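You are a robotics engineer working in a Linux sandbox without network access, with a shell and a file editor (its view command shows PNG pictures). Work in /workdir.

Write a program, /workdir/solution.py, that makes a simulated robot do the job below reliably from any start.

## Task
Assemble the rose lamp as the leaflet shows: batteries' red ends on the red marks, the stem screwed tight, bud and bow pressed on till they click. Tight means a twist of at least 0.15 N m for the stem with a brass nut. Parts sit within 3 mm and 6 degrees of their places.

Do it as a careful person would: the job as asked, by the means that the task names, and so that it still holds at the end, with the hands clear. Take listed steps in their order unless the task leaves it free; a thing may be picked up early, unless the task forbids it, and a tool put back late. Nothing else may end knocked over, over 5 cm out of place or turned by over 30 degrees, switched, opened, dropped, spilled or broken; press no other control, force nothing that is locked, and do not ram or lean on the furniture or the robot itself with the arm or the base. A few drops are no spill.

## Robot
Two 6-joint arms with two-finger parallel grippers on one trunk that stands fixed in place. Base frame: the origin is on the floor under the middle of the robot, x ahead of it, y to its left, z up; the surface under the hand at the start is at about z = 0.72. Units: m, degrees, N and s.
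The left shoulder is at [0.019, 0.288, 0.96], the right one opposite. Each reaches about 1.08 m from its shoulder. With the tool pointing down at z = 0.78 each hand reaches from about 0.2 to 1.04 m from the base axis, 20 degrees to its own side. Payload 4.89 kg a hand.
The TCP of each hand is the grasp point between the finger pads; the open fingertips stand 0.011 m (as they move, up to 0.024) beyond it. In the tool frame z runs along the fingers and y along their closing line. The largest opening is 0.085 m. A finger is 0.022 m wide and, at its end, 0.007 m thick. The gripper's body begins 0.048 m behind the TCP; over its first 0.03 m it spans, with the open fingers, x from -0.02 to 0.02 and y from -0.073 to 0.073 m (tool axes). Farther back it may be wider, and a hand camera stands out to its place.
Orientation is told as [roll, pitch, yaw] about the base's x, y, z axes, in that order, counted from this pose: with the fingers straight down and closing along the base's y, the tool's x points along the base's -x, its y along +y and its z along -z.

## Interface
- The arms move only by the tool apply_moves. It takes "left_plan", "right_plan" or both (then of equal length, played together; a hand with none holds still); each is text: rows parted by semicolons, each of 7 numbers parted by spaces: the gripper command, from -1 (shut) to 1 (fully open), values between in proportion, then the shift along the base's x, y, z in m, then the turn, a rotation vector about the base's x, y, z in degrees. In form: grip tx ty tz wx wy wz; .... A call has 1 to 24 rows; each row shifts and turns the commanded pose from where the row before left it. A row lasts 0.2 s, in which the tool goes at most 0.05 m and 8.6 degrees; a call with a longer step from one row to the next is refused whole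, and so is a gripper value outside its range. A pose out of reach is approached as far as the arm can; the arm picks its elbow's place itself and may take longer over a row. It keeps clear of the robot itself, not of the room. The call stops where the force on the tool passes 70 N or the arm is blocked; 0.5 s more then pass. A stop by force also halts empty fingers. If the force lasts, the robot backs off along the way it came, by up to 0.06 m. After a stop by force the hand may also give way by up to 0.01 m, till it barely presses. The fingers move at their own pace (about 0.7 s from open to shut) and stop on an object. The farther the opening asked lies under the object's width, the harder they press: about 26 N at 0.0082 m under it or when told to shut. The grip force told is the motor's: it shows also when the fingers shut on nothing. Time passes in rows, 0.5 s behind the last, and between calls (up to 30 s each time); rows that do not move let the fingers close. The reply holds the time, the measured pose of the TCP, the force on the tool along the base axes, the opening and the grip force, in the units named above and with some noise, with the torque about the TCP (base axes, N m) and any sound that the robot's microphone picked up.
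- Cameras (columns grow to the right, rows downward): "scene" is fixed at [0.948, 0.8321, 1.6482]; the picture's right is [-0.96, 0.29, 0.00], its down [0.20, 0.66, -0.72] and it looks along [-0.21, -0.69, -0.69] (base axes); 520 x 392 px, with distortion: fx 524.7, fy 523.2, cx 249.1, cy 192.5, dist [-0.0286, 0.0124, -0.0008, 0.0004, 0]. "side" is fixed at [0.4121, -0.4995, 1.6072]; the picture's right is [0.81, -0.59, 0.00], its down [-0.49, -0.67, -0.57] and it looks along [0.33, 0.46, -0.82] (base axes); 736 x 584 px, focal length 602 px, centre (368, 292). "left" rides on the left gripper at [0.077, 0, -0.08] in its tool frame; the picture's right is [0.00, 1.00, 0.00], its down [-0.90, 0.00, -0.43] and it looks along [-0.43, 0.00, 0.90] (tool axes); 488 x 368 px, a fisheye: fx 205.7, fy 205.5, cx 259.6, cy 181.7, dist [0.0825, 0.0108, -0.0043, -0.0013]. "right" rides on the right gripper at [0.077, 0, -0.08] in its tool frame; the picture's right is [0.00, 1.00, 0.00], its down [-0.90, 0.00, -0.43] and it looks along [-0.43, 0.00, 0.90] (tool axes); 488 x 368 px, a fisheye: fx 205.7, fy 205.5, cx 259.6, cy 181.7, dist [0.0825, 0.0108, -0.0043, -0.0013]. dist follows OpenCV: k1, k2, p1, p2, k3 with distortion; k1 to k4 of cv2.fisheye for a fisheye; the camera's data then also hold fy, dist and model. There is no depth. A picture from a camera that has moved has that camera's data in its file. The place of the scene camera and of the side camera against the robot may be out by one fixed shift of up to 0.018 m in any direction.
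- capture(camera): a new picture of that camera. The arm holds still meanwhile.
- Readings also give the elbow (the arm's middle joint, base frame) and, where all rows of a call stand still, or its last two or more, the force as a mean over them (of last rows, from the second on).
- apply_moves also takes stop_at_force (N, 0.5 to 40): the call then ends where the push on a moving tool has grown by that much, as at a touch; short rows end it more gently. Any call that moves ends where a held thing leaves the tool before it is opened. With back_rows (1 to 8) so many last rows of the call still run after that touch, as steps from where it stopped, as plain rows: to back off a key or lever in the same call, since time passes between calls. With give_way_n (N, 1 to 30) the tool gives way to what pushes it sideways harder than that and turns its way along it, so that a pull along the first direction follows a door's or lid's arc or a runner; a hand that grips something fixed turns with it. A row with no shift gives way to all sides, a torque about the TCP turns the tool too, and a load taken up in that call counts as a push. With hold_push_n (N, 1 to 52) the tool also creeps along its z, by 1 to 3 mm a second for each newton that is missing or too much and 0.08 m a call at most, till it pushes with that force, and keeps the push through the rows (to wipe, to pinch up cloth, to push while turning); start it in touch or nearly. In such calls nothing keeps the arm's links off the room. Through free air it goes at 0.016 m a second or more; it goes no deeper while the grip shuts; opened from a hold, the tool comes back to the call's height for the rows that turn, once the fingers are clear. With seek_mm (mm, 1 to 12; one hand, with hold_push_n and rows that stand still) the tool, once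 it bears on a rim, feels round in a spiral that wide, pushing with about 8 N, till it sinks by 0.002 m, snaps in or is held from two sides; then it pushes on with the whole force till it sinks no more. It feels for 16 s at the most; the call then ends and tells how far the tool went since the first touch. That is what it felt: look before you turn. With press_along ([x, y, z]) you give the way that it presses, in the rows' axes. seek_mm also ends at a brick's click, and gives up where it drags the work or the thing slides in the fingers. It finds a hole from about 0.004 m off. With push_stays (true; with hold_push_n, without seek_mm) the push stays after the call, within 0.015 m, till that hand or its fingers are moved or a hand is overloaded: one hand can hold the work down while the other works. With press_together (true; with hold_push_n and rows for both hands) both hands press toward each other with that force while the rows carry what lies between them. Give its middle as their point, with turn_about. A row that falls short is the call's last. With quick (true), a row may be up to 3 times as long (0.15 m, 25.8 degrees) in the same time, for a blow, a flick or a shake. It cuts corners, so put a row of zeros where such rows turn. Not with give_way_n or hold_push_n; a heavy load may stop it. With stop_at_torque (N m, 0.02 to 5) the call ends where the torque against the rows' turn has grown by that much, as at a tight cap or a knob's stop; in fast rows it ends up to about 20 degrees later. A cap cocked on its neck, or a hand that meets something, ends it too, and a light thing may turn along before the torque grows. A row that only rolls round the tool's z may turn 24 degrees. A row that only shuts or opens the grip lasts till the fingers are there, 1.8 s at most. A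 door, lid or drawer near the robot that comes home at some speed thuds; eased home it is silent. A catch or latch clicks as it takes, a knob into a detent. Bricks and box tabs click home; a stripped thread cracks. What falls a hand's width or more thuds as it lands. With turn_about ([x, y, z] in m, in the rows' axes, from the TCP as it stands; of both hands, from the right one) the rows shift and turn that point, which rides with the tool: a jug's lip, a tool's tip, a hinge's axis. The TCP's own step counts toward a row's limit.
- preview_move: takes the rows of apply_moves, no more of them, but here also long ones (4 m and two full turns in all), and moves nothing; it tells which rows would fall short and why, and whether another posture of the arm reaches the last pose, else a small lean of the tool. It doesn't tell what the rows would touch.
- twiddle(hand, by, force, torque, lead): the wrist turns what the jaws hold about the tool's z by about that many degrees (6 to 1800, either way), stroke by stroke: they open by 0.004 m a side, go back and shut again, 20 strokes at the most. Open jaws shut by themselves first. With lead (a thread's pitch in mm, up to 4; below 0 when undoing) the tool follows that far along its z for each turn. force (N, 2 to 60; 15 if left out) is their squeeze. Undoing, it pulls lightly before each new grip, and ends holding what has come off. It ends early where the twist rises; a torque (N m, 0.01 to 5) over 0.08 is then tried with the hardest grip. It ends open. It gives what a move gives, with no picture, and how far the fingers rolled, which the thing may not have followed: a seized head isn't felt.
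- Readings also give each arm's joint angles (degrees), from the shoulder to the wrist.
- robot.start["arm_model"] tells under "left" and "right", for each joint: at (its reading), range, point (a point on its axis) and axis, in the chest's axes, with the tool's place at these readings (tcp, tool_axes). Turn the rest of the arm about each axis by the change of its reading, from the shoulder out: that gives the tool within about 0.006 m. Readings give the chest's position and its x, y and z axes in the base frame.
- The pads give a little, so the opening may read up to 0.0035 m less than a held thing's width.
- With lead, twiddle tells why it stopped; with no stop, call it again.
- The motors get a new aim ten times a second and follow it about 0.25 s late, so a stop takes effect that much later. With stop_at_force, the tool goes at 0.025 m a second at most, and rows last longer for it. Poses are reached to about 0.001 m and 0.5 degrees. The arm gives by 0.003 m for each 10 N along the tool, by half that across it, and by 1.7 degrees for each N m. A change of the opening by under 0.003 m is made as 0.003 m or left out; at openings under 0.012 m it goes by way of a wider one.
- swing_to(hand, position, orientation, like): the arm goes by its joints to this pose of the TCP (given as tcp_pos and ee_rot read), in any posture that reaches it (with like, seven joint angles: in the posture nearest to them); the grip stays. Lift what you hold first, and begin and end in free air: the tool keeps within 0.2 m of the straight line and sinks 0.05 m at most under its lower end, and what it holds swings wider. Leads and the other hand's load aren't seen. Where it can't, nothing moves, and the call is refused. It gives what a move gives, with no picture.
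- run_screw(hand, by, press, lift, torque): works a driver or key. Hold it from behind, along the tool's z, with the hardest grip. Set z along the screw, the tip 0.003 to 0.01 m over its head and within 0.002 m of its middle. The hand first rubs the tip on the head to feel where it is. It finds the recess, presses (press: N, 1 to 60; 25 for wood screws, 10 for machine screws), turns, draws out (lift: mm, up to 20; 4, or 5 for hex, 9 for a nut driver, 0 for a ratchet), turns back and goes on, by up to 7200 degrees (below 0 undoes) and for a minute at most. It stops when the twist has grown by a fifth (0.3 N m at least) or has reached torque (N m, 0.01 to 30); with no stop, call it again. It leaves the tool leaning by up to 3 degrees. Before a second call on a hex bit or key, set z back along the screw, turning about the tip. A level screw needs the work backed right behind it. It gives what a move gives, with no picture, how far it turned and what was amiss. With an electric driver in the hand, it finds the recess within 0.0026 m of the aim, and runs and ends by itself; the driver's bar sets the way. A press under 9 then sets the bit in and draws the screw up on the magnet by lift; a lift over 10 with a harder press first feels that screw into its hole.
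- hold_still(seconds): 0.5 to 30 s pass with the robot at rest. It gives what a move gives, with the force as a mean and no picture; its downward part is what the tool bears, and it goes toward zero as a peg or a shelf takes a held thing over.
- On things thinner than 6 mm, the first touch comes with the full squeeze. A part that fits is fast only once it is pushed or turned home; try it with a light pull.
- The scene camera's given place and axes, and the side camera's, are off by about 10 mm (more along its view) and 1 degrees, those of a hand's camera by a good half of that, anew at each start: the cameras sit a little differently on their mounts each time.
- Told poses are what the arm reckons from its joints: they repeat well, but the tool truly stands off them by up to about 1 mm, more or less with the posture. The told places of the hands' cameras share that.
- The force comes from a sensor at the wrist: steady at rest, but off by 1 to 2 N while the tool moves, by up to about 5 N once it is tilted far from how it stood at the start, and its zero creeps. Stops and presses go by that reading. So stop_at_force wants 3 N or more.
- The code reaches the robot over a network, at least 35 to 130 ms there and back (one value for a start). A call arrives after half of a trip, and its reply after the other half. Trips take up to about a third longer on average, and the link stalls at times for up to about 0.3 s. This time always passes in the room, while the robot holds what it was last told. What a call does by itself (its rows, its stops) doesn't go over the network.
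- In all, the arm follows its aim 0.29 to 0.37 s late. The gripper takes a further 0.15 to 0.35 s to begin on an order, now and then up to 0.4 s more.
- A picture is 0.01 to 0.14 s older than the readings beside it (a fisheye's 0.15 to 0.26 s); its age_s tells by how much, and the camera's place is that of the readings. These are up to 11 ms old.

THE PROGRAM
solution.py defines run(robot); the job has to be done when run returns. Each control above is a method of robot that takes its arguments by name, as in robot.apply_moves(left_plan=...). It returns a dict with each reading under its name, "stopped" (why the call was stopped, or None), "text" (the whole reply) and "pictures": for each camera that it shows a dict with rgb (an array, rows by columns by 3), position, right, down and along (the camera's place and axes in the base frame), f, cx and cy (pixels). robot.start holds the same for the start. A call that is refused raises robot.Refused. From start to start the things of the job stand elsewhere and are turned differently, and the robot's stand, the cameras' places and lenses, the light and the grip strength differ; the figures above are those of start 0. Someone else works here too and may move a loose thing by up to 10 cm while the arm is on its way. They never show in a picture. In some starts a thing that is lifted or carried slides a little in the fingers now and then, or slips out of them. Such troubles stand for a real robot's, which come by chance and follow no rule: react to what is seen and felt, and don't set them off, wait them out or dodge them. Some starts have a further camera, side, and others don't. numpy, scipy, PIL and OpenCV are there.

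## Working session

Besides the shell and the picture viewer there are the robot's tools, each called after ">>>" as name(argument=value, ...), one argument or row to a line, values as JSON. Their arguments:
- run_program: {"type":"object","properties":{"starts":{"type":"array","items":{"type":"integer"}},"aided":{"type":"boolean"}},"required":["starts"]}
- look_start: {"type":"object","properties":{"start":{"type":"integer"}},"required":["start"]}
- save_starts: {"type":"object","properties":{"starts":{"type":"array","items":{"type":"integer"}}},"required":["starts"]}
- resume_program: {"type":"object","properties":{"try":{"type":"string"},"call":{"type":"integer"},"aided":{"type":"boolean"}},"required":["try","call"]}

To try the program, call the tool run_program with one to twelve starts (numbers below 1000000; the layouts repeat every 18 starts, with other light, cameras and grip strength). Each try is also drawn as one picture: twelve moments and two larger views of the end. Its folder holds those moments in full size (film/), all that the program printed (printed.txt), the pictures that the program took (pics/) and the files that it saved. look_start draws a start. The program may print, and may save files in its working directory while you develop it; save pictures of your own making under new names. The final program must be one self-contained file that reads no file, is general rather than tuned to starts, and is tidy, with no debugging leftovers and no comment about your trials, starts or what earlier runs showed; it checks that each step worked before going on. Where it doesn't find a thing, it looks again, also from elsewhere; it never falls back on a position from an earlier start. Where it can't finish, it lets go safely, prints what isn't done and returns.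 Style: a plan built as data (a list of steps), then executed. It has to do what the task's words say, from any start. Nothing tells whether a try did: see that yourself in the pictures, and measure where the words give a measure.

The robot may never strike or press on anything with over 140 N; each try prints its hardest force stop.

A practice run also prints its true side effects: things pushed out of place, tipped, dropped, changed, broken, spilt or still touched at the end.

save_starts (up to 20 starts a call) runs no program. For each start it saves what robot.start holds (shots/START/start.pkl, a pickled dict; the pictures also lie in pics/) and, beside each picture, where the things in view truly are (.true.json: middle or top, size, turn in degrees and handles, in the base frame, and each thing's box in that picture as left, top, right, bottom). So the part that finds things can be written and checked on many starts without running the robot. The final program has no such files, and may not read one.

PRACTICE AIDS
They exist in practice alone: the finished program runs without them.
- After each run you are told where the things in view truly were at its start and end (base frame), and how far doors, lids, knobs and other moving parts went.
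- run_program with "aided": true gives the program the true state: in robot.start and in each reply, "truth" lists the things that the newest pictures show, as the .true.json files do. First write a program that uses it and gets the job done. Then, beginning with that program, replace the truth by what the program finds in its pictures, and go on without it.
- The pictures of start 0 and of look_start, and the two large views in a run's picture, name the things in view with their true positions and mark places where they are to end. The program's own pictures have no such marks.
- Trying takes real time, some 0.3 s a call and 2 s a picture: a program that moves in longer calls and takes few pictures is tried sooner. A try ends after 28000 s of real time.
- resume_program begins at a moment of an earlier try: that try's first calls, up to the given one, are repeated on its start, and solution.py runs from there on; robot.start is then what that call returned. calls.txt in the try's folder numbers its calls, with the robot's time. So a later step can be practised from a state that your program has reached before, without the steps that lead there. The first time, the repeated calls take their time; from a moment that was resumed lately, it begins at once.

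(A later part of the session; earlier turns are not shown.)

View /workdir/v/a.png

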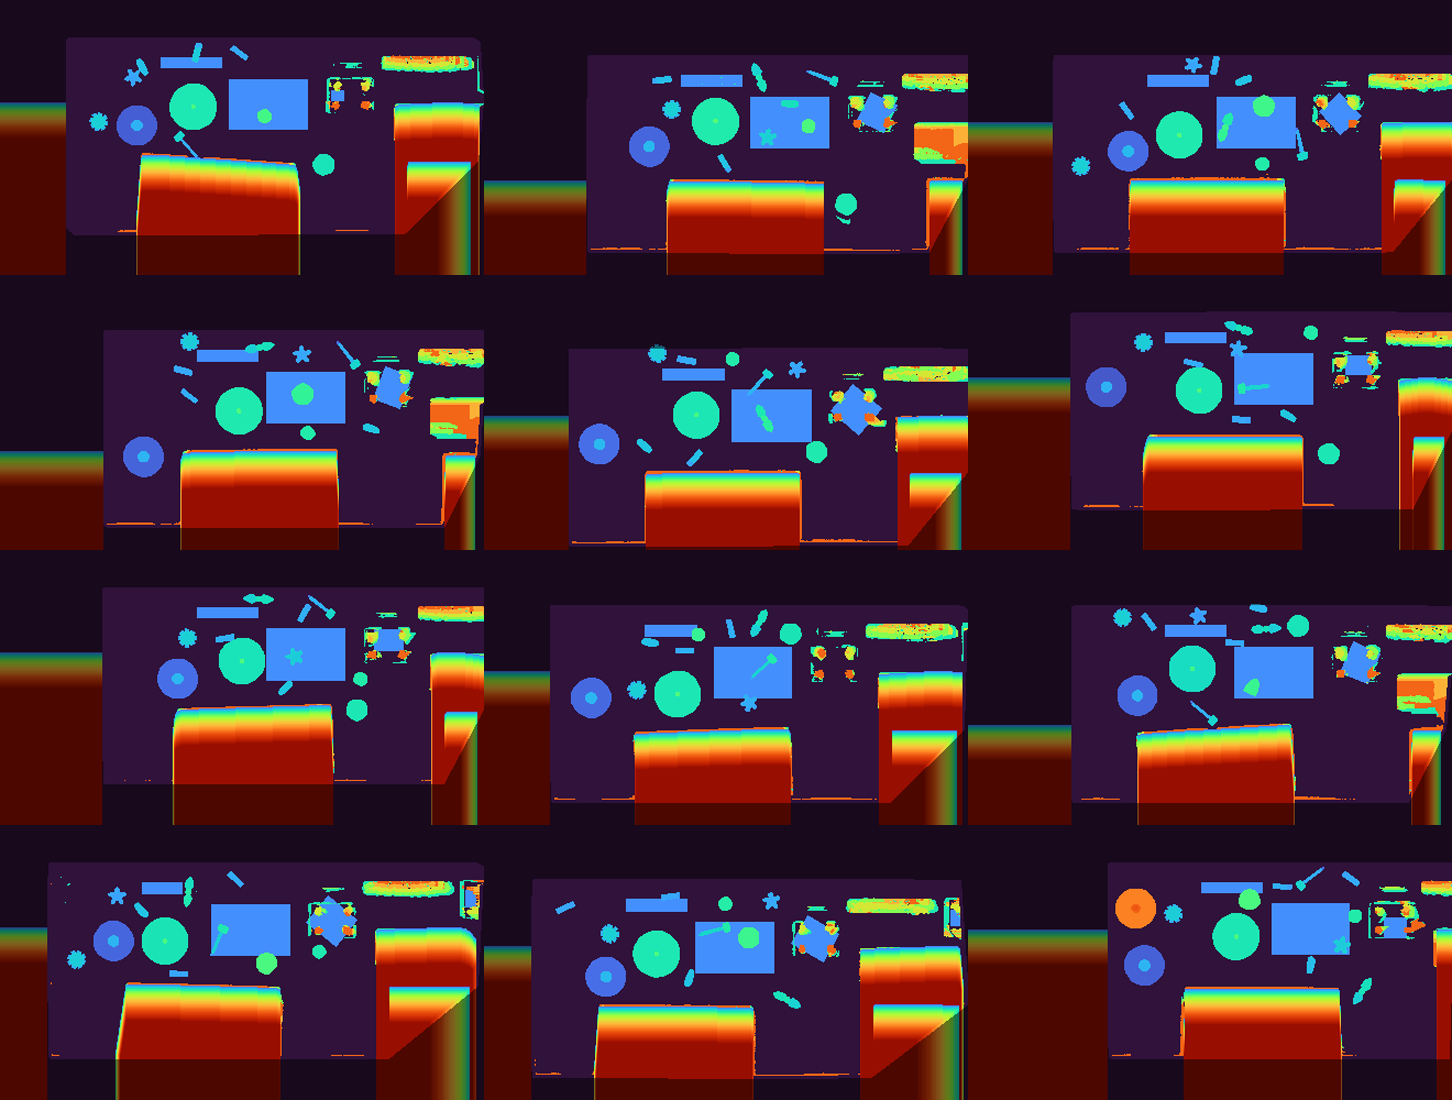

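```bash
cd /workdir && ls && wc -l src/* && cat src/10_geometry.py src/15_hand.py
```

```text
dev
mont.py
pics
py
runs
sh.py
shots
solution.py
src
start0
tr.py
v
  143 src/10_geometry.py
   17 src/15_hand.py
  173 src/20_vision.py
   72 src/25_parts.py
   72 src/30_fit.py
   68 src/35_find.py
   69 src/40_table.py
  614 total
"""Assembles the rose lamp.

Both hand cameras survey the table. Every part is then found by fitting its shape to the
pictures, stood up within reach of the right hand if need be, set on the lamp, pressed
home and gauged by touch. The order of work is the list PLAN at the end of this file.

Lengths are in metres (millimetres where a name or a comment says so), angles in degrees.
A pose is a 4 x 4 matrix; a part's own frame lies in the middle of its foot, z up.
"""
import itertools
from dataclasses import dataclass
from functools import cached_property

import cv2
import numpy as np
from scipy.optimize import least_squares
from scipy.spatial.transform import Rotation

MM = 0.001
TABLE = 0.72
UP = np.array([0.0, 0.0, 1.0])
DOWN = np.diag([-1.0, 1.0, -1.0])
FULL_OPENING = 0.085


class Setback(Exception):
    """An attempt failed and may be made again."""


# ---------------------------------------------------------------- geometry

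def unit(vectors):
    return vectors / (np.linalg.norm(vectors, axis=-1, keepdims=True) + 1e-12)


def turn(vector):
    return Rotation.from_rotvec(np.array(vector, float), degrees=True).as_matrix()


def turn_between(first, second):
    return Rotation.from_matrix(second[:3, :3] @ first[:3, :3].T).as_rotvec(degrees=True)


def frame(place=(0, 0, 0), axes=np.eye(3)):
    pose = np.eye(4)
    pose[:3, :3], pose[:3, 3] = axes, place
    return pose


def spun(angle):
    return frame(axes=turn(UP * angle))


def shifted(pose, shift):
    return frame(shift) @ pose


def moved(poses, points):
    """The points, carried along by one pose or by each of many."""
    return points @ np.swapaxes(poses[..., :3, :3], -1, -2) + poses[..., None, :3, 3]


def tilt(pose):
    return np.degrees(np.arccos(np.clip(pose[..., 2, 2], -1, 1)))


def levelled(pose):
    """The pose turned upright by the shortest way."""
    axis = unit(np.cross(pose[:3, 2], UP))
    return frame(pose[:3, 3], turn(axis * tilt(pose)) @ pose[:3, :3])


def gap(first, second):
    return np.linalg.norm(first[:3, 3] - second[:3, 3])


def ring(radius, count):
    angles = np.linspace(0, 2 * np.pi, count, endpoint=False)
    return radius * np.c_[np.cos(angles), np.sin(angles), np.zeros(count)]


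def lattice(xs, ys, zs):
    return np.stack(np.meshgrid(xs, ys, zs, indexing="ij"), -1).reshape(-1, 3).astype(float)


# ---------------------------------------------------------------- the robot's build

SHOULDER = np.array([0.06, -0.42, 0.96])
MIRROR = {"right": np.array([1.0, 1.0, 1.0]), "left": np.array([1.0, -1.0, 1.0])}
LONGEST_SPAN = 0.806


def tip_reach(opening):
    """How far the fingertips stand beyond the TCP."""
    return np.sqrt(0.0575 ** 2 - (opening / 2 - 0.0055) ** 2) - 0.033


class Posture:
    """Where an arm's wrist joints and forearm are, for many tool poses at once."""

    def __init__(self, side, poses):
        mirror = MIRROR[side]
        x, z, tcp = (poses[..., :3, i] * mirror for i in (0, 2, 3))
        wrist = tcp - 0.242 * z
        dx, dy = np.moveaxis(wrist - SHOULDER, -1, 0)[:2]
        pan = np.arctan2(dy, dx) - np.arcsin(0.134 / np.maximum(np.hypot(dx, dy), 0.135))
        across = np.stack([-np.sin(pan), np.cos(pan), 0 * pan], -1)
        back = unit(np.cross(across, z))
        bend = wrist + 0.1 * back
        forearm = bend - 0.134 * across
        self.span = np.linalg.norm(forearm - SHOULDER, axis=-1)
        self.inward = unit((SHOULDER - forearm) * [1, 1, 0]) * mirror
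        roll = np.arctan2((np.cross(back, x) * z).sum(-1), (back * x).sum(-1))
        self.roll = np.degrees(roll) * mirror[1]
        self.reachable = ((self.span > 0.25) & (self.span < LONGEST_SPAN + 0.004)
                          & (abs(self.roll) < 166) & (abs((z * across).sum(-1)) < 0.9))
        joints = [wrist, bend, (bend + forearm) / 2, forearm - 0.02 * across]
        joints += [forearm + share * (SHOULDER - forearm) for share in (0.1, 0.2, 0.3, 0.4)]
        self.joints = np.stack(joints, -2) * mirror


def within_reach(side, pose):
    """The pose, drawn toward the shoulder as far as it must be."""
    for _ in range(3):
        posture = Posture(side, pose)
        pose = shifted(pose, posture.inward * max(posture.span - LONGEST_SPAN, 0))
    return pose


def sweep(side, start, goal):
    """Poses from start to goal that keep the wrist's last joint inside its range."""
    first, last = Posture(side, np.array([start, goal])).roll
    lean = np.cross(start[:3, 2], goal[:3, 2])
    lean = unit(lean) * np.degrees(np.arctan2(np.linalg.norm(lean), start[:3, 2] @ goal[:3, 2]))
    count = int(max(gap(start, goal) / 0.03, (abs(last - first) + np.linalg.norm(lean)) / 7)) + 1
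    poses = []
    for share in np.arange(1, count) / count:
        place = start[:3, 3] + share * (goal[:3, 3] - start[:3, 3])
        pose = within_reach(side, frame(place, turn(lean * share) @ start[:3, :3]))
        poses.append(pose @ spun(first + share * (last - first) - Posture(side, pose).roll))
    return poses + [goal]




def hand_pieces(opening):
    """The gripper as convex blocks in the tool frame, each given by its eight corners."""
    y, tip = opening / 2 / MM, tip_reach(opening) / MM
    finger = [((-11, 11), (y, y + 7.5), tip), ((-11, 11), (y, y + 7.5), tip - 7),
              ((-11, 11), (y, y + 13), tip - 9), ((-11, 11), (y, y + 13), tip - 38),
              ((-15, 15), (y, y + 33), tip - 47), ((-20, 20), (7, 72), -68),
              ((-20, 20), (0, 72), -95)]
    body = [((-14, 14), (-20, 20), -48), ((-22, 22), (-38, 38), -80),
            ((-56, 22), (-38, 38), -82), ((-56, 38), (-38, 38), -98),
            ((-40, 40), (-40, 40), -200)]
    camera = [((63, 98), (-14, 14), -82), ((35, 98), (-14, 14), -118)]
    fingers, rest = ([np.vstack([lattice(*low), lattice(*high)]) * MM
                      for cuts in limbs for low, high in zip(cuts, cuts[1:])]
                     for limbs in ([finger], [body, camera]))
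    return fingers + [block * [1, -1, 1] for block in fingers] + rest
```

```bash
cd /workdir && cat src/20_vision.py src/25_parts.py
```

```text
# ---------------------------------------------------------------- pictures

# Each row bounds a colour from one side. It weighs red over green, green over blue and
# brightness (logarithms, counted from the table's own colour) and adds a constant.
COLOURS = {
    "green": [(-4, 1, 0, -1.1), (-8, 0, 0, -1.6), (0, 5, 0, 1)],
    "red": [(2.5, 0, 0, -1.3), (2, 5, 0, 1.2)],
    "pink": [(2, -2.5, 0, -1.2), (4.2, 5, 0, 2.3)],
    "purple": [(-2.5, -3, 0, -1.3), (0, -4, 0, -1.7)],
    "gold": [(-3, 3, 0, -0.7), (8, 0, 0, 1.9)],
    "cream": [(-12, 0, 2, -1), (0, 8, 0, 1.8), (8, 0, 0, 2.1), (0, -8, 0, 0.7)],
    "white": [(-4, -5, 0, -1.2), (0, 0, 3, 1.8), (0, 6, 0, 2.8), (-8, 0, 0, 0)],
    "glare": [(0, 0, 8, -2.6), (-15, 0, 0, -1.4), (8, 0, 0, 2.4)],
    "dark": [(0.6, -0.6, -2, -0.9)],
    "brown": [(1.5, -4, -2, -0.9)],
    "wood": [(12, 0, 0, 0.8), (-8, 0, 0, 1.7), (0, 8, 0, 1.2), (0, -8, 0, 1.5), (0, 0, 3, 2.1)],
    "table": [(20, 0, 0, 1), (-25, 4, 0, 1), (0, 10, 0, 1.1), (0, -10, 0, 1.5), (0, 0, 3, 1.8)],
}


def pick(image, pixels):
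    """The image's values at pixels given as rows by columns by 2."""
    return cv2.remap(image, pixels.astype(np.float32), None, cv2.INTER_LINEAR)


class View:
    """A picture from a hand's camera."""

    def __init__(self, picture, tool, opening, correction):
        self.picture, self.tool, self.opening = picture, tool, opening
        axes = Rotation.from_matrix(np.c_[picture["right"], picture["down"], picture["along"]])
        self.pose = frame(picture["position"], axes.as_matrix()) @ correction
        self.rgb = picture["rgb"]
        self.centre = np.array([picture["cx"], picture["cy"]]) - 0.5
        self.focal = np.array([picture["f"], picture["fy"]])
        self.lens = np.r_[np.array(picture["dist"])[::-1], 1]
        self.likenesses = {}
        self.clear = np.zeros(self.rgb.shape[:2], np.float32)
        cv2.circle(self.clear[3:-3, 3:-3], self.centre.astype(int), int(1.18 * picture["f"]), 1, -1)
        self.hide(hand_pieces(opening)[:-4], tool)

    def corrected(self, correction):
        return View(self.picture, self.tool, self.opening, correction)

    def local(self, points):
        return (points - self.pose[:3, 3]) @ self.pose[:3, :3]

    def pixels(self, local):
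        off_axis = np.hypot(local[..., :1], local[..., 1:2]) + 1e-12
        angle = np.minimum(np.arctan2(off_axis, local[..., 2:]), 1.5)
        spread = angle * np.polyval(self.lens, angle ** 2) / off_axis
        return self.centre + self.focal * local[..., :2] * spread

    def project(self, points):
        return self.pixels(self.local(points))

    def rays(self, pixels):
        """Directions of pixels in the camera's own frame."""
        flat = (pixels - self.centre) / self.focal
        angles = np.linspace(0, 1.5, 300)
        angle = np.interp(np.hypot(*flat.T), angles * np.polyval(self.lens, angles ** 2), angles)
        return np.c_[unit(flat) * np.sin(angle)[:, None], np.cos(angle)]

    def hide(self, blocks, pose):
        for block in blocks:
            corners = self.project(moved(pose, block)).astype(np.int32)
            hull = cv2.convexHull(corners)
            cv2.fillConvexPoly(self.clear, hull, 0)
            cv2.polylines(self.clear, [hull], True, 0, 6)

    @cached_property
    def tones(self):
        logs = np.log(self.rgb + np.float32(6))
        tones = np.dstack([-np.diff(logs), logs[..., 1]])
        lit = cv2.blur(tones, (3, 3))[::3, ::3][self.rgb[::3, ::3, 0] > 64]
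        wood = np.array([0.2, 0.32, 5.0])
        for radius in (0.15, 0.1, 0.05, 0.04):
            near = lit[np.hypot(*(lit - wood)[:, :2].T) < radius]
            wood = np.median(near, axis=0) if len(near) > 50 else wood
        return np.dstack([tones - wood, np.ones(logs.shape[:2])]).astype(np.float32)

    def like(self, colour):
        """How much each pixel has this colour (or one of several), from 0 to 1."""
        if colour not in self.likenesses:
            if colour == "thin line":
                blue = cv2.GaussianBlur(self.tones[..., 2] - self.tones[..., 1], (3, 3), 0.6)
                likeness = 7 * cv2.morphologyEx(blue, cv2.MORPH_BLACKHAT, np.ones((5, 5))) - 0.25
            else:
                likeness = 0.5 + np.max([(self.tones @ np.float32(COLOURS[name]).T).min(-1)
                                         for name in colour.split(" or ")], axis=0)
            self.likenesses[colour] = np.clip(likeness, 0, 1)
        return self.likenesses[colour]

    def edges(self, inner, pixels, normals, reach):
        """How far along each normal the map `inner` steps down, and whether it does."""
        steps = np.arange(-reach - 1.5, reach + 1.51, 0.25)
        lines = pixels[:, None] + steps[:, None] * normals[:, None]
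        level, rgb, steps = pick(inner, lines), np.float32(pick(self.rgb, lines)), steps[6:-6]
        fall = np.clip(level[:, :-12] - level[:, 12:] - 0.2, 0, 0.4)
        strength = fall * np.linalg.norm(rgb[:, 9:-3] - rgb[:, 3:-9], axis=-1)
        best = steps[np.argmax(strength / (1 + (steps / reach) ** 2), axis=1)]
        weights = strength ** 2 * (abs(steps - best[:, None]) < 1.6) + 1e-9
        found = (weights.max(1) > 10) & (abs(best) < reach - 0.4)
        return weights @ steps / weights.sum(1), found


def nudge(values):
    """The pose that three shifts (mm) and three turns stand for."""
    return frame(values[:3] * MM, turn(values[3:6]))


def crossing(view, points, tangents):
    """Pixels of points on a line, and the line's normals in the picture."""
    pixels = view.project(points)
    return pixels, unit(view.project(points + 1e-4 * unit(tangents)) - pixels)[:, ::-1] * [1, -1]


def shared_features(views):
    """For spots that show in two pictures: the pictures' numbers and the two rays."""
    sift = cv2.SIFT_create(contrastThreshold=0.02, enable_precise_upscale=True)
    rays, looks, pairs = [], [], []
    for view in views:
        mask = cv2.erode(view.clear, np.ones((31, 31))).astype(np.uint8)
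        spots, look = sift.detectAndCompute(view.rgb, mask)
        small = [spot.size < 9 for spot in spots]
        rays.append(view.rays(cv2.KeyPoint_convert(spots))[small])
        looks.append(look[small])
    for i, j in itertools.combinations(range(len(views)), 2):
        for best, second in cv2.BFMatcher().knnMatch(looks[i], looks[j], 2):
            if best.distance < 0.72 * second.distance and gap(views[i].pose, views[j].pose) > 0.03:
                pairs.append((i, j, rays[i][best.queryIdx], rays[j][best.trainIdx]))
    return [np.array(column) for column in zip(*pairs)]


def pad_edges(view, correction, reach):
    """Points on the finger pads' outline (camera frame), where they show, and the normals."""
    y, tip = view.opening / 2 / MM, tip_reach(view.opening) / MM
    lines = np.array([[(-11, y, tip - 33), (-11, y, tip - 6)], [(-6, y, tip), (6, y, tip)],
                      [(9.2, y + 2, tip - 1.8), (9.2, y + 5.5, tip - 1.8)]]) * MM
    lines = moved(view.tool, np.vstack([lines, lines[:, ::-1] * [1, -1, 1]]))
    points = np.linspace(lines[:, 0], lines[:, 1], 8).reshape(-1, 3)
    pixels, normals = crossing(view.corrected(correction), points, np.tile(lines[:, 1] - lines[:, 0], (8, 1)))
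    offsets, found = view.edges(view.like("dark"), pixels, normals, reach)
    return view.local(points)[found], (pixels + offsets[:, None] * normals)[found], normals[found]


def calibrate(views):
    """How the camera truly sits on its mount, from the room's parallax and the finger pads."""
    first, second, rays, other_rays = shared_features(views)
    told = np.array([view.pose for view in views])

    def parallax_errors(values):
        poses = told @ nudge(values)
        one = np.einsum("nij,nj->ni", poses[first, :3, :3], rays)
        other = np.einsum("nij,nj->ni", poses[second, :3, :3], other_rays)
        planes = np.cross(poses[second, :3, 3] - poses[first, :3, 3], [one, other])
        return views[0].focal[0] * (planes[0] * other).sum(1) / np.sqrt((planes ** 2).sum((0, 2)))

    def errors(values, kept, pads):
        local, pixels, normals = pads
        misses = views[0].pixels(moved(np.linalg.inv(nudge(values)), local)) - pixels
        swelling = values[6] * normals[:, 0] ** 2 + 0.2
        return np.r_[parallax_errors(values)[kept], (misses * normals).sum(1) + swelling]

    values = np.zeros(7)
    for reach in (24, 10, 5, 3, 3):
        pads = zip(*(pad_edges(view, nudge(values), reach) for view in views if view.opening > 0.08))
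        given = abs(parallax_errors(values)) < reach / 2, [np.vstack(column) for column in pads]
        values = least_squares(errors, values, args=given, loss="cauchy", f_scale=reach / 12).x
    global DBG; DBG = values, errors(values, *given)[given[0].sum():], given[1]
    return nudge(values)


# ---------------------------------------------------------------- the kit

def lathe(*profile, lobes=0):
    """A round body from (radius, height) or (radius, height, depth of its lobes), in mm."""
    circle = ring(1, 60 if max(cut[0] for cut in profile) > 20 else 32)
    wave = np.cos(lobes * np.arctan2(circle[:, 1:2], circle[:, :1]))
    return np.vstack([circle * (r + sum(depth) * wave) + UP * z for r, z, *depth in profile]) * MM


def blade(angle, twist, *ribs, lift=0):
    """A leaf or loop from ribs (distance from the axis, half width, height), in mm."""
    points = [(x, side * y, lift + z + side * y * twist) for x, y, z in ribs for side in (1, -1)]
    return moved(spun(angle), np.array(points) * MM)


def cell(start, end):
    return lathe((6.8, start), (6.8, end))[:, [2, 0, 1]] + UP * 7 * MM


@dataclass(eq=False)
class Part:
    name: str
    pieces: list            # convex pieces: (colour, points)
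    period: float = 0       # its shape repeats after this turn; 0 for a round part
    rests: tuple = (0,)     # tilts at which it can lie on a table
    unseen: list = ()       # further convex pieces, which pictures do not show reliably

    @cached_property
    def points(self):
        return np.vstack(self.blocks)

    @property
    def blocks(self):
        return [points for _, points in self.pieces] + list(self.unseen)

    def middle(self, pose):
        return moved(pose, UP * (self.points[:, 2].min() + self.points[:, 2].max()) / 2)[0]

    def rest_poses(self):
        for lean in self.rests:
            span = 360 if lean % 180 else self.period or 1
            for heading in np.arange(0, span, 15):
                for spin in (90, 270) if lean % 180 and self.period == 360 else (0,):
                    pose = spun(heading) @ frame(axes=turn([0, lean, 0])) @ spun(spin)
                    lowest = moved(pose, self.points)[:, 2].min() if lean else 0
                    yield shifted(pose, UP * (TABLE + 0.003 - lowest))


LEAF = (7, 5.7, 13.8), (14, 11.3, 18.3), (22, 10.4, 22.5), (32, 8.3, 23.6), (40.7, 0.5, 25.6)
SEPAL = (10, 4.2, 13.4), (15, 4.9, 13.6), (20, 4.9, 11.3), (23.9, 0.5, 7.8)
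LOOP = (8, 5.1, 2), (24.1, 5.1, 13.8), (21.2, 5.1, 17.9)
CELL = [("white", cell(-24.4, 10.5)), ("red", cell(10.5, 23.6))]

BASE = Part("base", [("brown", lathe((62.4, 0), (62, 27), (61.6, 33)))], unseen=[lathe((5, 0), (3, 50))])
BATTERIES = [Part(name, CELL, 360) for name in ("first battery", "second battery")]
COVER = Part("cover", [("green", lathe((53.5, 0), (53.5, 4))), ("green", lathe((14, 4), (14, 18)))])
STEM = Part("stem", [("gold", lathe((12.7, 0), (12.7, 13))), ("green", lathe((3.5, 13), (3.5, 77.6)))], 0, (98, 0), [lathe((1.7, 78), (1.7, 85))])
SLEEVE = Part("sleeve", [("green", lathe((7.1, 0), (7.1, 34))), ("green", blade(0, -0.32, *LEAF)),
                         ("green", blade(180, -0.32, *LEAF, lift=5.8))], 360, (0, 90, 180))
CALYX = Part("calyx", [("green", lathe((7, 0), (12.4, 14)))]
             + [("green", blade(72 * i, -0.29, *SEPAL)) for i in range(5)], 72, (0, 180))
RED_CUP = Part("red cup", [("red", lathe((8, 0), (20.8, 10), (25.8, 20, 0.6), (27.8, 34.6, -1), lobes=5))], 72, (0, 45, 180))
PINK_CUP = Part("pink cup", [("pink", lathe((7, 0), (13.4, 10), (16.5, 22, -0.5), (17.5, 38.3, 0.9), lobes=4))], 90, (0, 80, 180))
BUD = Part("bud", [("cream or glare", lathe((5.3, 0), (8.1, 9), (8.6, 18), (8.7, 34), (7.6, 40), (3.7, 43.6)))], 0, (90, 0))
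ARC = lathe((52, 0.5), (53, 1.5)).reshape(2, 60, 3)[:, :4].reshape(-1, 3)
DOME = Part("dome", [("gold or glare", lathe((10.7, 160.5), (10.7, 179))), ("gold or glare", lathe((6, 179), (6, 186)))]
            + [("thin line", moved(spun(30 * i), ARC)) for i in range(12)], unseen=[lathe((53.5, 0), (53.5, 159))])
BOW = Part("bow", [("purple", lathe((12, 0), (18, 19), (8, 25)))]
           + [("purple", blade(45 * i, 0, *LOOP)) for i in range(8)], 45, (0, 40, 150, 180))
KIT = [BASE, DOME, COVER, *BATTERIES, STEM, SLEEVE, CALYX, RED_CUP, PINK_CUP, BUD, BOW]
```

```bash
cd /workdir && cat src/30_fit.py src/35_find.py src/40_table.py
```

```text
# ---------------------------------------------------------------- fitting shapes to pictures

def outline(view, pieces, pose):
    """For each convex piece: its colour, its points on the shape's outline, and tangents."""
    hulls, found = [], []
    for _, points in pieces:
        local = view.local(moved(pose, points))
        flat = local[:, :2] / np.maximum(local[:, 2:], 0.01)
        order = cv2.convexHull(flat.astype(np.float32), returnPoints=False)[:, 0]
        order = np.r_[order, order[0]]
        rays = unit(local[order])
        hulls.append((points[order], rays, unit(np.cross(rays[:-1], rays[1:]))))
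    for (colour, _), (corners, rays, own) in zip(pieces, hulls):
        way = np.r_[0, np.cumsum(np.linalg.norm(np.diff(rays, axis=0), axis=1))]
        marks = np.interp(np.arange(0, way[-1], max(0.006, way[-1] / 150)), way, range(len(way)))
        tangents = np.diff(corners, axis=0)[marks.astype(int)]
        points = corners[marks.astype(int)] + (marks % 1)[:, None] * tangents
        local = view.local(moved(pose, points))
        shown = pick(view.clear, view.pixels(local)[None])[0] > 0.5
        for _, _, sides in hulls:
            if sides is not own:
                shown &= (local @ sides.T).min(1) < 1e-5
        if shown.any():
            found.append((colour, points[shown], tangents[shown], corners.mean(0)))
    return found


def traced(view, pieces, pose, reach):
    """The outline's points, their pixels and normals, the edges near them, and their filling."""
    rows = []
    for colour, points, tangents, middle in outline(view, pieces, pose):
        pixels, normals = crossing(view, moved(pose, points), tangents @ pose[:3, :3].T)
        inside = view.project(moved(pose, np.linspace(points, middle, 5)[1:-1]))
        rows.append((points, pixels, normals, *view.edges(view.like(colour), pixels, normals, reach),
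                     pick(view.like(colour), inside).mean(0)))
    return [np.concatenate(column) for column in zip(*rows)]


def agreement(views, pieces, pose):
    """How well the pictures bear the pose out, from 0 to 1."""
    shares = [np.zeros(10)]
    for trace in filter(None, (traced(view, pieces, pose, 3) for view in views)):
        offsets, found, filled = trace[3:]
        shares.append(found * np.minimum(1.5 * filled, 1) / (1 + offsets ** 2))
    return np.concatenate(shares).mean()


FREE, STANDING, SLIDING = [0, 1, 2, 3, 4, 5], [0, 1, 2, 5], [0, 1, 5]


def fit(views, pieces, pose, freedom=FREE, reaches=(8, 6, 4, 3, 3)):
    """The pose, moved until the shape's outline lies on the edges in the pictures."""
    middle = np.vstack([points for _, points in pieces]).mean(0)
    for reach in reaches:
        pivot = frame(moved(pose, middle)[0])
        trials = np.array([pivot @ nudge(0.01 * step) @ np.linalg.inv(pivot) @ pose
                           for step in np.eye(6)[freedom]])
        slopes, misses = [np.eye(len(freedom)) * 0.15], [np.zeros(len(freedom))]
        for view in views:
            if trace := traced(view, pieces, pose, reach):
                points, pixels, normals, offsets, found, _ = trace
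                slope = ((view.project(moved(trials, points)) - pixels) * normals).sum(-1) / 0.01
                slopes.append(slope.T[found])
                misses.append(offsets[found])
        slopes, misses, step = np.vstack(slopes), np.concatenate(misses), np.zeros(6)
        for scale in reach * np.array([1, 0.4, 0.2, 0.2]):
            weighted = slopes.T / (1 + ((slopes @ step[freedom] - misses) / scale) ** 2)
            step[freedom] = np.linalg.solve(weighted @ slopes, weighted @ misses)
        pose = pivot @ nudge(np.clip(step, -15, 15)) @ np.linalg.inv(pivot) @ pose
    return pose


GRID = 0.003
GROUND = lattice(np.arange(0.45, 1.2, GRID), np.arange(-0.66, 0.66, GRID), 0).reshape(250, -1, 3)


def cells(points):
    """Rows and columns of the table's grid under the points."""
    index = np.rint((points[..., :2] - GROUND[0, 0, :2]) / GRID).astype(np.int32)
    return np.clip(index, 0, np.int32(GROUND.shape[:2]) - 1)


def overhead(views, colour, points):
    """How much a level grid of points has a colour, judged mostly from the steepest views."""
    total, weights = np.zeros((2, *points.shape[:2]), np.float32)
    for view in views:
        pixels, away = view.project(points), view.pose[:3, 3] - points
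        weight = pick(view.clear, pixels) * away[..., 2] ** 2 / (away ** 2).sum(-1) ** 3
        total += weight * pick(view.like(colour), pixels)
        weights += weight
    return total / (weights + 1e-3)


def best_views(views, point, count=5):
    seeing = [view for view in views if pick(view.clear, view.project(point)[None, None]) > 0.5]
    return sorted(seeing, key=lambda view: np.linalg.norm(view.pose[:3, 3] - point))[:count]


def find(views, part, allowed):
    """The part's pose, if the pictures show it on one of the allowed cells of the grid."""
    left, top, width, height = cv2.boundingRect(np.uint8(allowed))
    window = np.s_[max(top - 24, 0):top + height + 24, max(left - 24, 0):left + width + 24]
    ground, maps, poses, scores = GROUND[window], {}, [], []
    for pose in part.rest_poses():
        middle = part.middle(pose)
        poses.append(shifted(pose, -middle * [1, 1, 0]))
        matches = []
        for colour in dict(part.pieces):
            stamp = np.zeros((49, 49), np.float32)
            blocks = [moved(poses[-1], points) for other, points in part.pieces if other == colour]
            for block in blocks:
                corners = np.rint(block[:, 1::-1] / GRID + 24).astype(np.int32)
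                cv2.fillConvexPoly(stamp, cv2.convexHull(corners), 1)
            rim = cv2.dilate(stamp, np.ones((5, 5))) - stamp
            key = colour, round(np.vstack(blocks)[:, 2].mean(), 2)
            if key not in maps:
                maps[key] = overhead(views, colour, ground + UP * key[1])
            matches.append(cv2.filter2D(maps[key], -1, stamp / stamp.sum() - rim / rim.sum()))
        scores.append((np.min(matches, axis=0) + np.mean(matches, axis=0)) / 2 * allowed[window])
    scores, best, found = np.array(scores), 0.36, None
    for _ in range(4):
        _, row, column = np.unravel_index(scores.argmax(), scores.shape)
        near = np.linalg.norm(ground - ground[row, column], axis=-1) < 0.02
        chosen, local = best_views(views, ground[row, column] + part.middle(poses[0])), scores[:, near]
        if local.max() < 0.08 or best > 0.55:
            break
        ranked = np.argsort(-local.max(1))
        for lean in part.rests if len(chosen) > 1 else ():
            for i in [i for i in ranked if abs(tilt(poses[i]) - lean) < 1][:4]:
                pose = fit(chosen, part.pieces, shifted(poses[i], ground[near][local[i].argmax()]), STANDING, (9, 6, 4))
                pose = fit(chosen, part.pieces, pose, STANDING if part is DOME else FREE, (4, 3, 3))
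                score = agreement(chosen, part.pieces, pose)
                DBG2.append((lean, round(local[i].max(), 2), round(score, 2), round(tilt(pose)), pose))
                if score > best:
                    best, found = score, pose
        scores[:, near] = 0
    return found
DBG2 = []


# ---------------------------------------------------------------- what stands on the table

def widened(heights, radius):
    size = 2 * round(radius / GRID) + 1
    return cv2.dilate(np.float32(heights), cv2.getStructuringElement(cv2.MORPH_ELLIPSE, (size, size)))


def footprint(points):
    """The grid's cells under the convex hull of the points."""
    mask = np.zeros(GROUND.shape[:2], np.uint8)
    return cv2.fillConvexPoly(mask, cv2.convexHull(cells(points)[:, ::-1]), 1) > 0


def around(point, radius):
    return np.linalg.norm(GROUND[..., :2] - point[:2], axis=-1) < radius


def patches(mask, least_area):
    """The connected patches of a mask, the largest first."""
    mask = cv2.morphologyEx(np.uint8(mask), cv2.MORPH_OPEN, np.ones((3, 3)))
    labels = cv2.connectedComponents(mask)[1]
    areas = np.bincount(labels.ravel()) * GRID ** 2
    return [labels == i for i in np.argsort(-areas) if i and areas[i] > least_area]


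class Table:
    """Where the parts are, and how high everything else stands."""

    def __init__(self):
        self.places, self.mounted = {}, []
        self.fixtures = np.full(GROUND.shape[:2], TABLE)
        self.top = self.bare = np.ones(GROUND.shape[:2], bool)

    def chart(self, views):
        """Maps the bare table top, and the boards, leaflets and other things on it."""
        def seen(colour, height):
            return overhead(views, colour, GROUND + UP * (TABLE + height))

        bare = patches(seen("table", 0) > 0.5, 0.01)
        if not bare:
            raise Setback("the table is not in sight")
        self.top = footprint(GROUND[np.any(bare, axis=0)])
        heights = np.zeros(self.top.shape)
        for board in patches(self.top & (seen("wood", 0.008) - seen("table", 0.008) > 0.55), 0.0008):
            corners = cv2.boxPoints(cv2.minAreaRect(np.float32(GROUND[board][:, :2])))
            heights[footprint(corners)] = 0.01
        solid = self.top & (widened(self.heights() > self.fixtures, 0.012) == 0)
        solid &= widened(~self.top, 0.01) == 0
        things = patches(solid & (seen("wood", 0) < 0.4), 0.004)
        for low, high in itertools.pairwise((0.012, 0.035, 0.065, 0.1, 0.14, 0.185)):
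            solid &= seen("wood", low) < 0.4
            heights[solid] = high
        white = seen("white", 0)
        for leaflet in (footprint(GROUND[thing]) for thing in things if white[thing].mean() > 0.4):
            slope = np.minimum(2.8 * GRID * np.cumsum(leaflet, axis=0), 0.28)
            heights = np.where(slope > 0, slope, heights)
            beside = ~self.top.any(0)
            heights[:, beside] = np.maximum(heights[:, beside], slope.max(1, keepdims=True))
        self.fixtures, self.bare = TABLE + heights, self.top & (heights == 0)

    def heights(self, without=()):
        heights = self.fixtures.copy()
        for part, pose in self.places.items():
            for block in () if part in without else part.blocks:
                points = moved(pose, block)
                np.maximum(heights, points[:, 2].max(), heights, where=footprint(points))
        return heights
```

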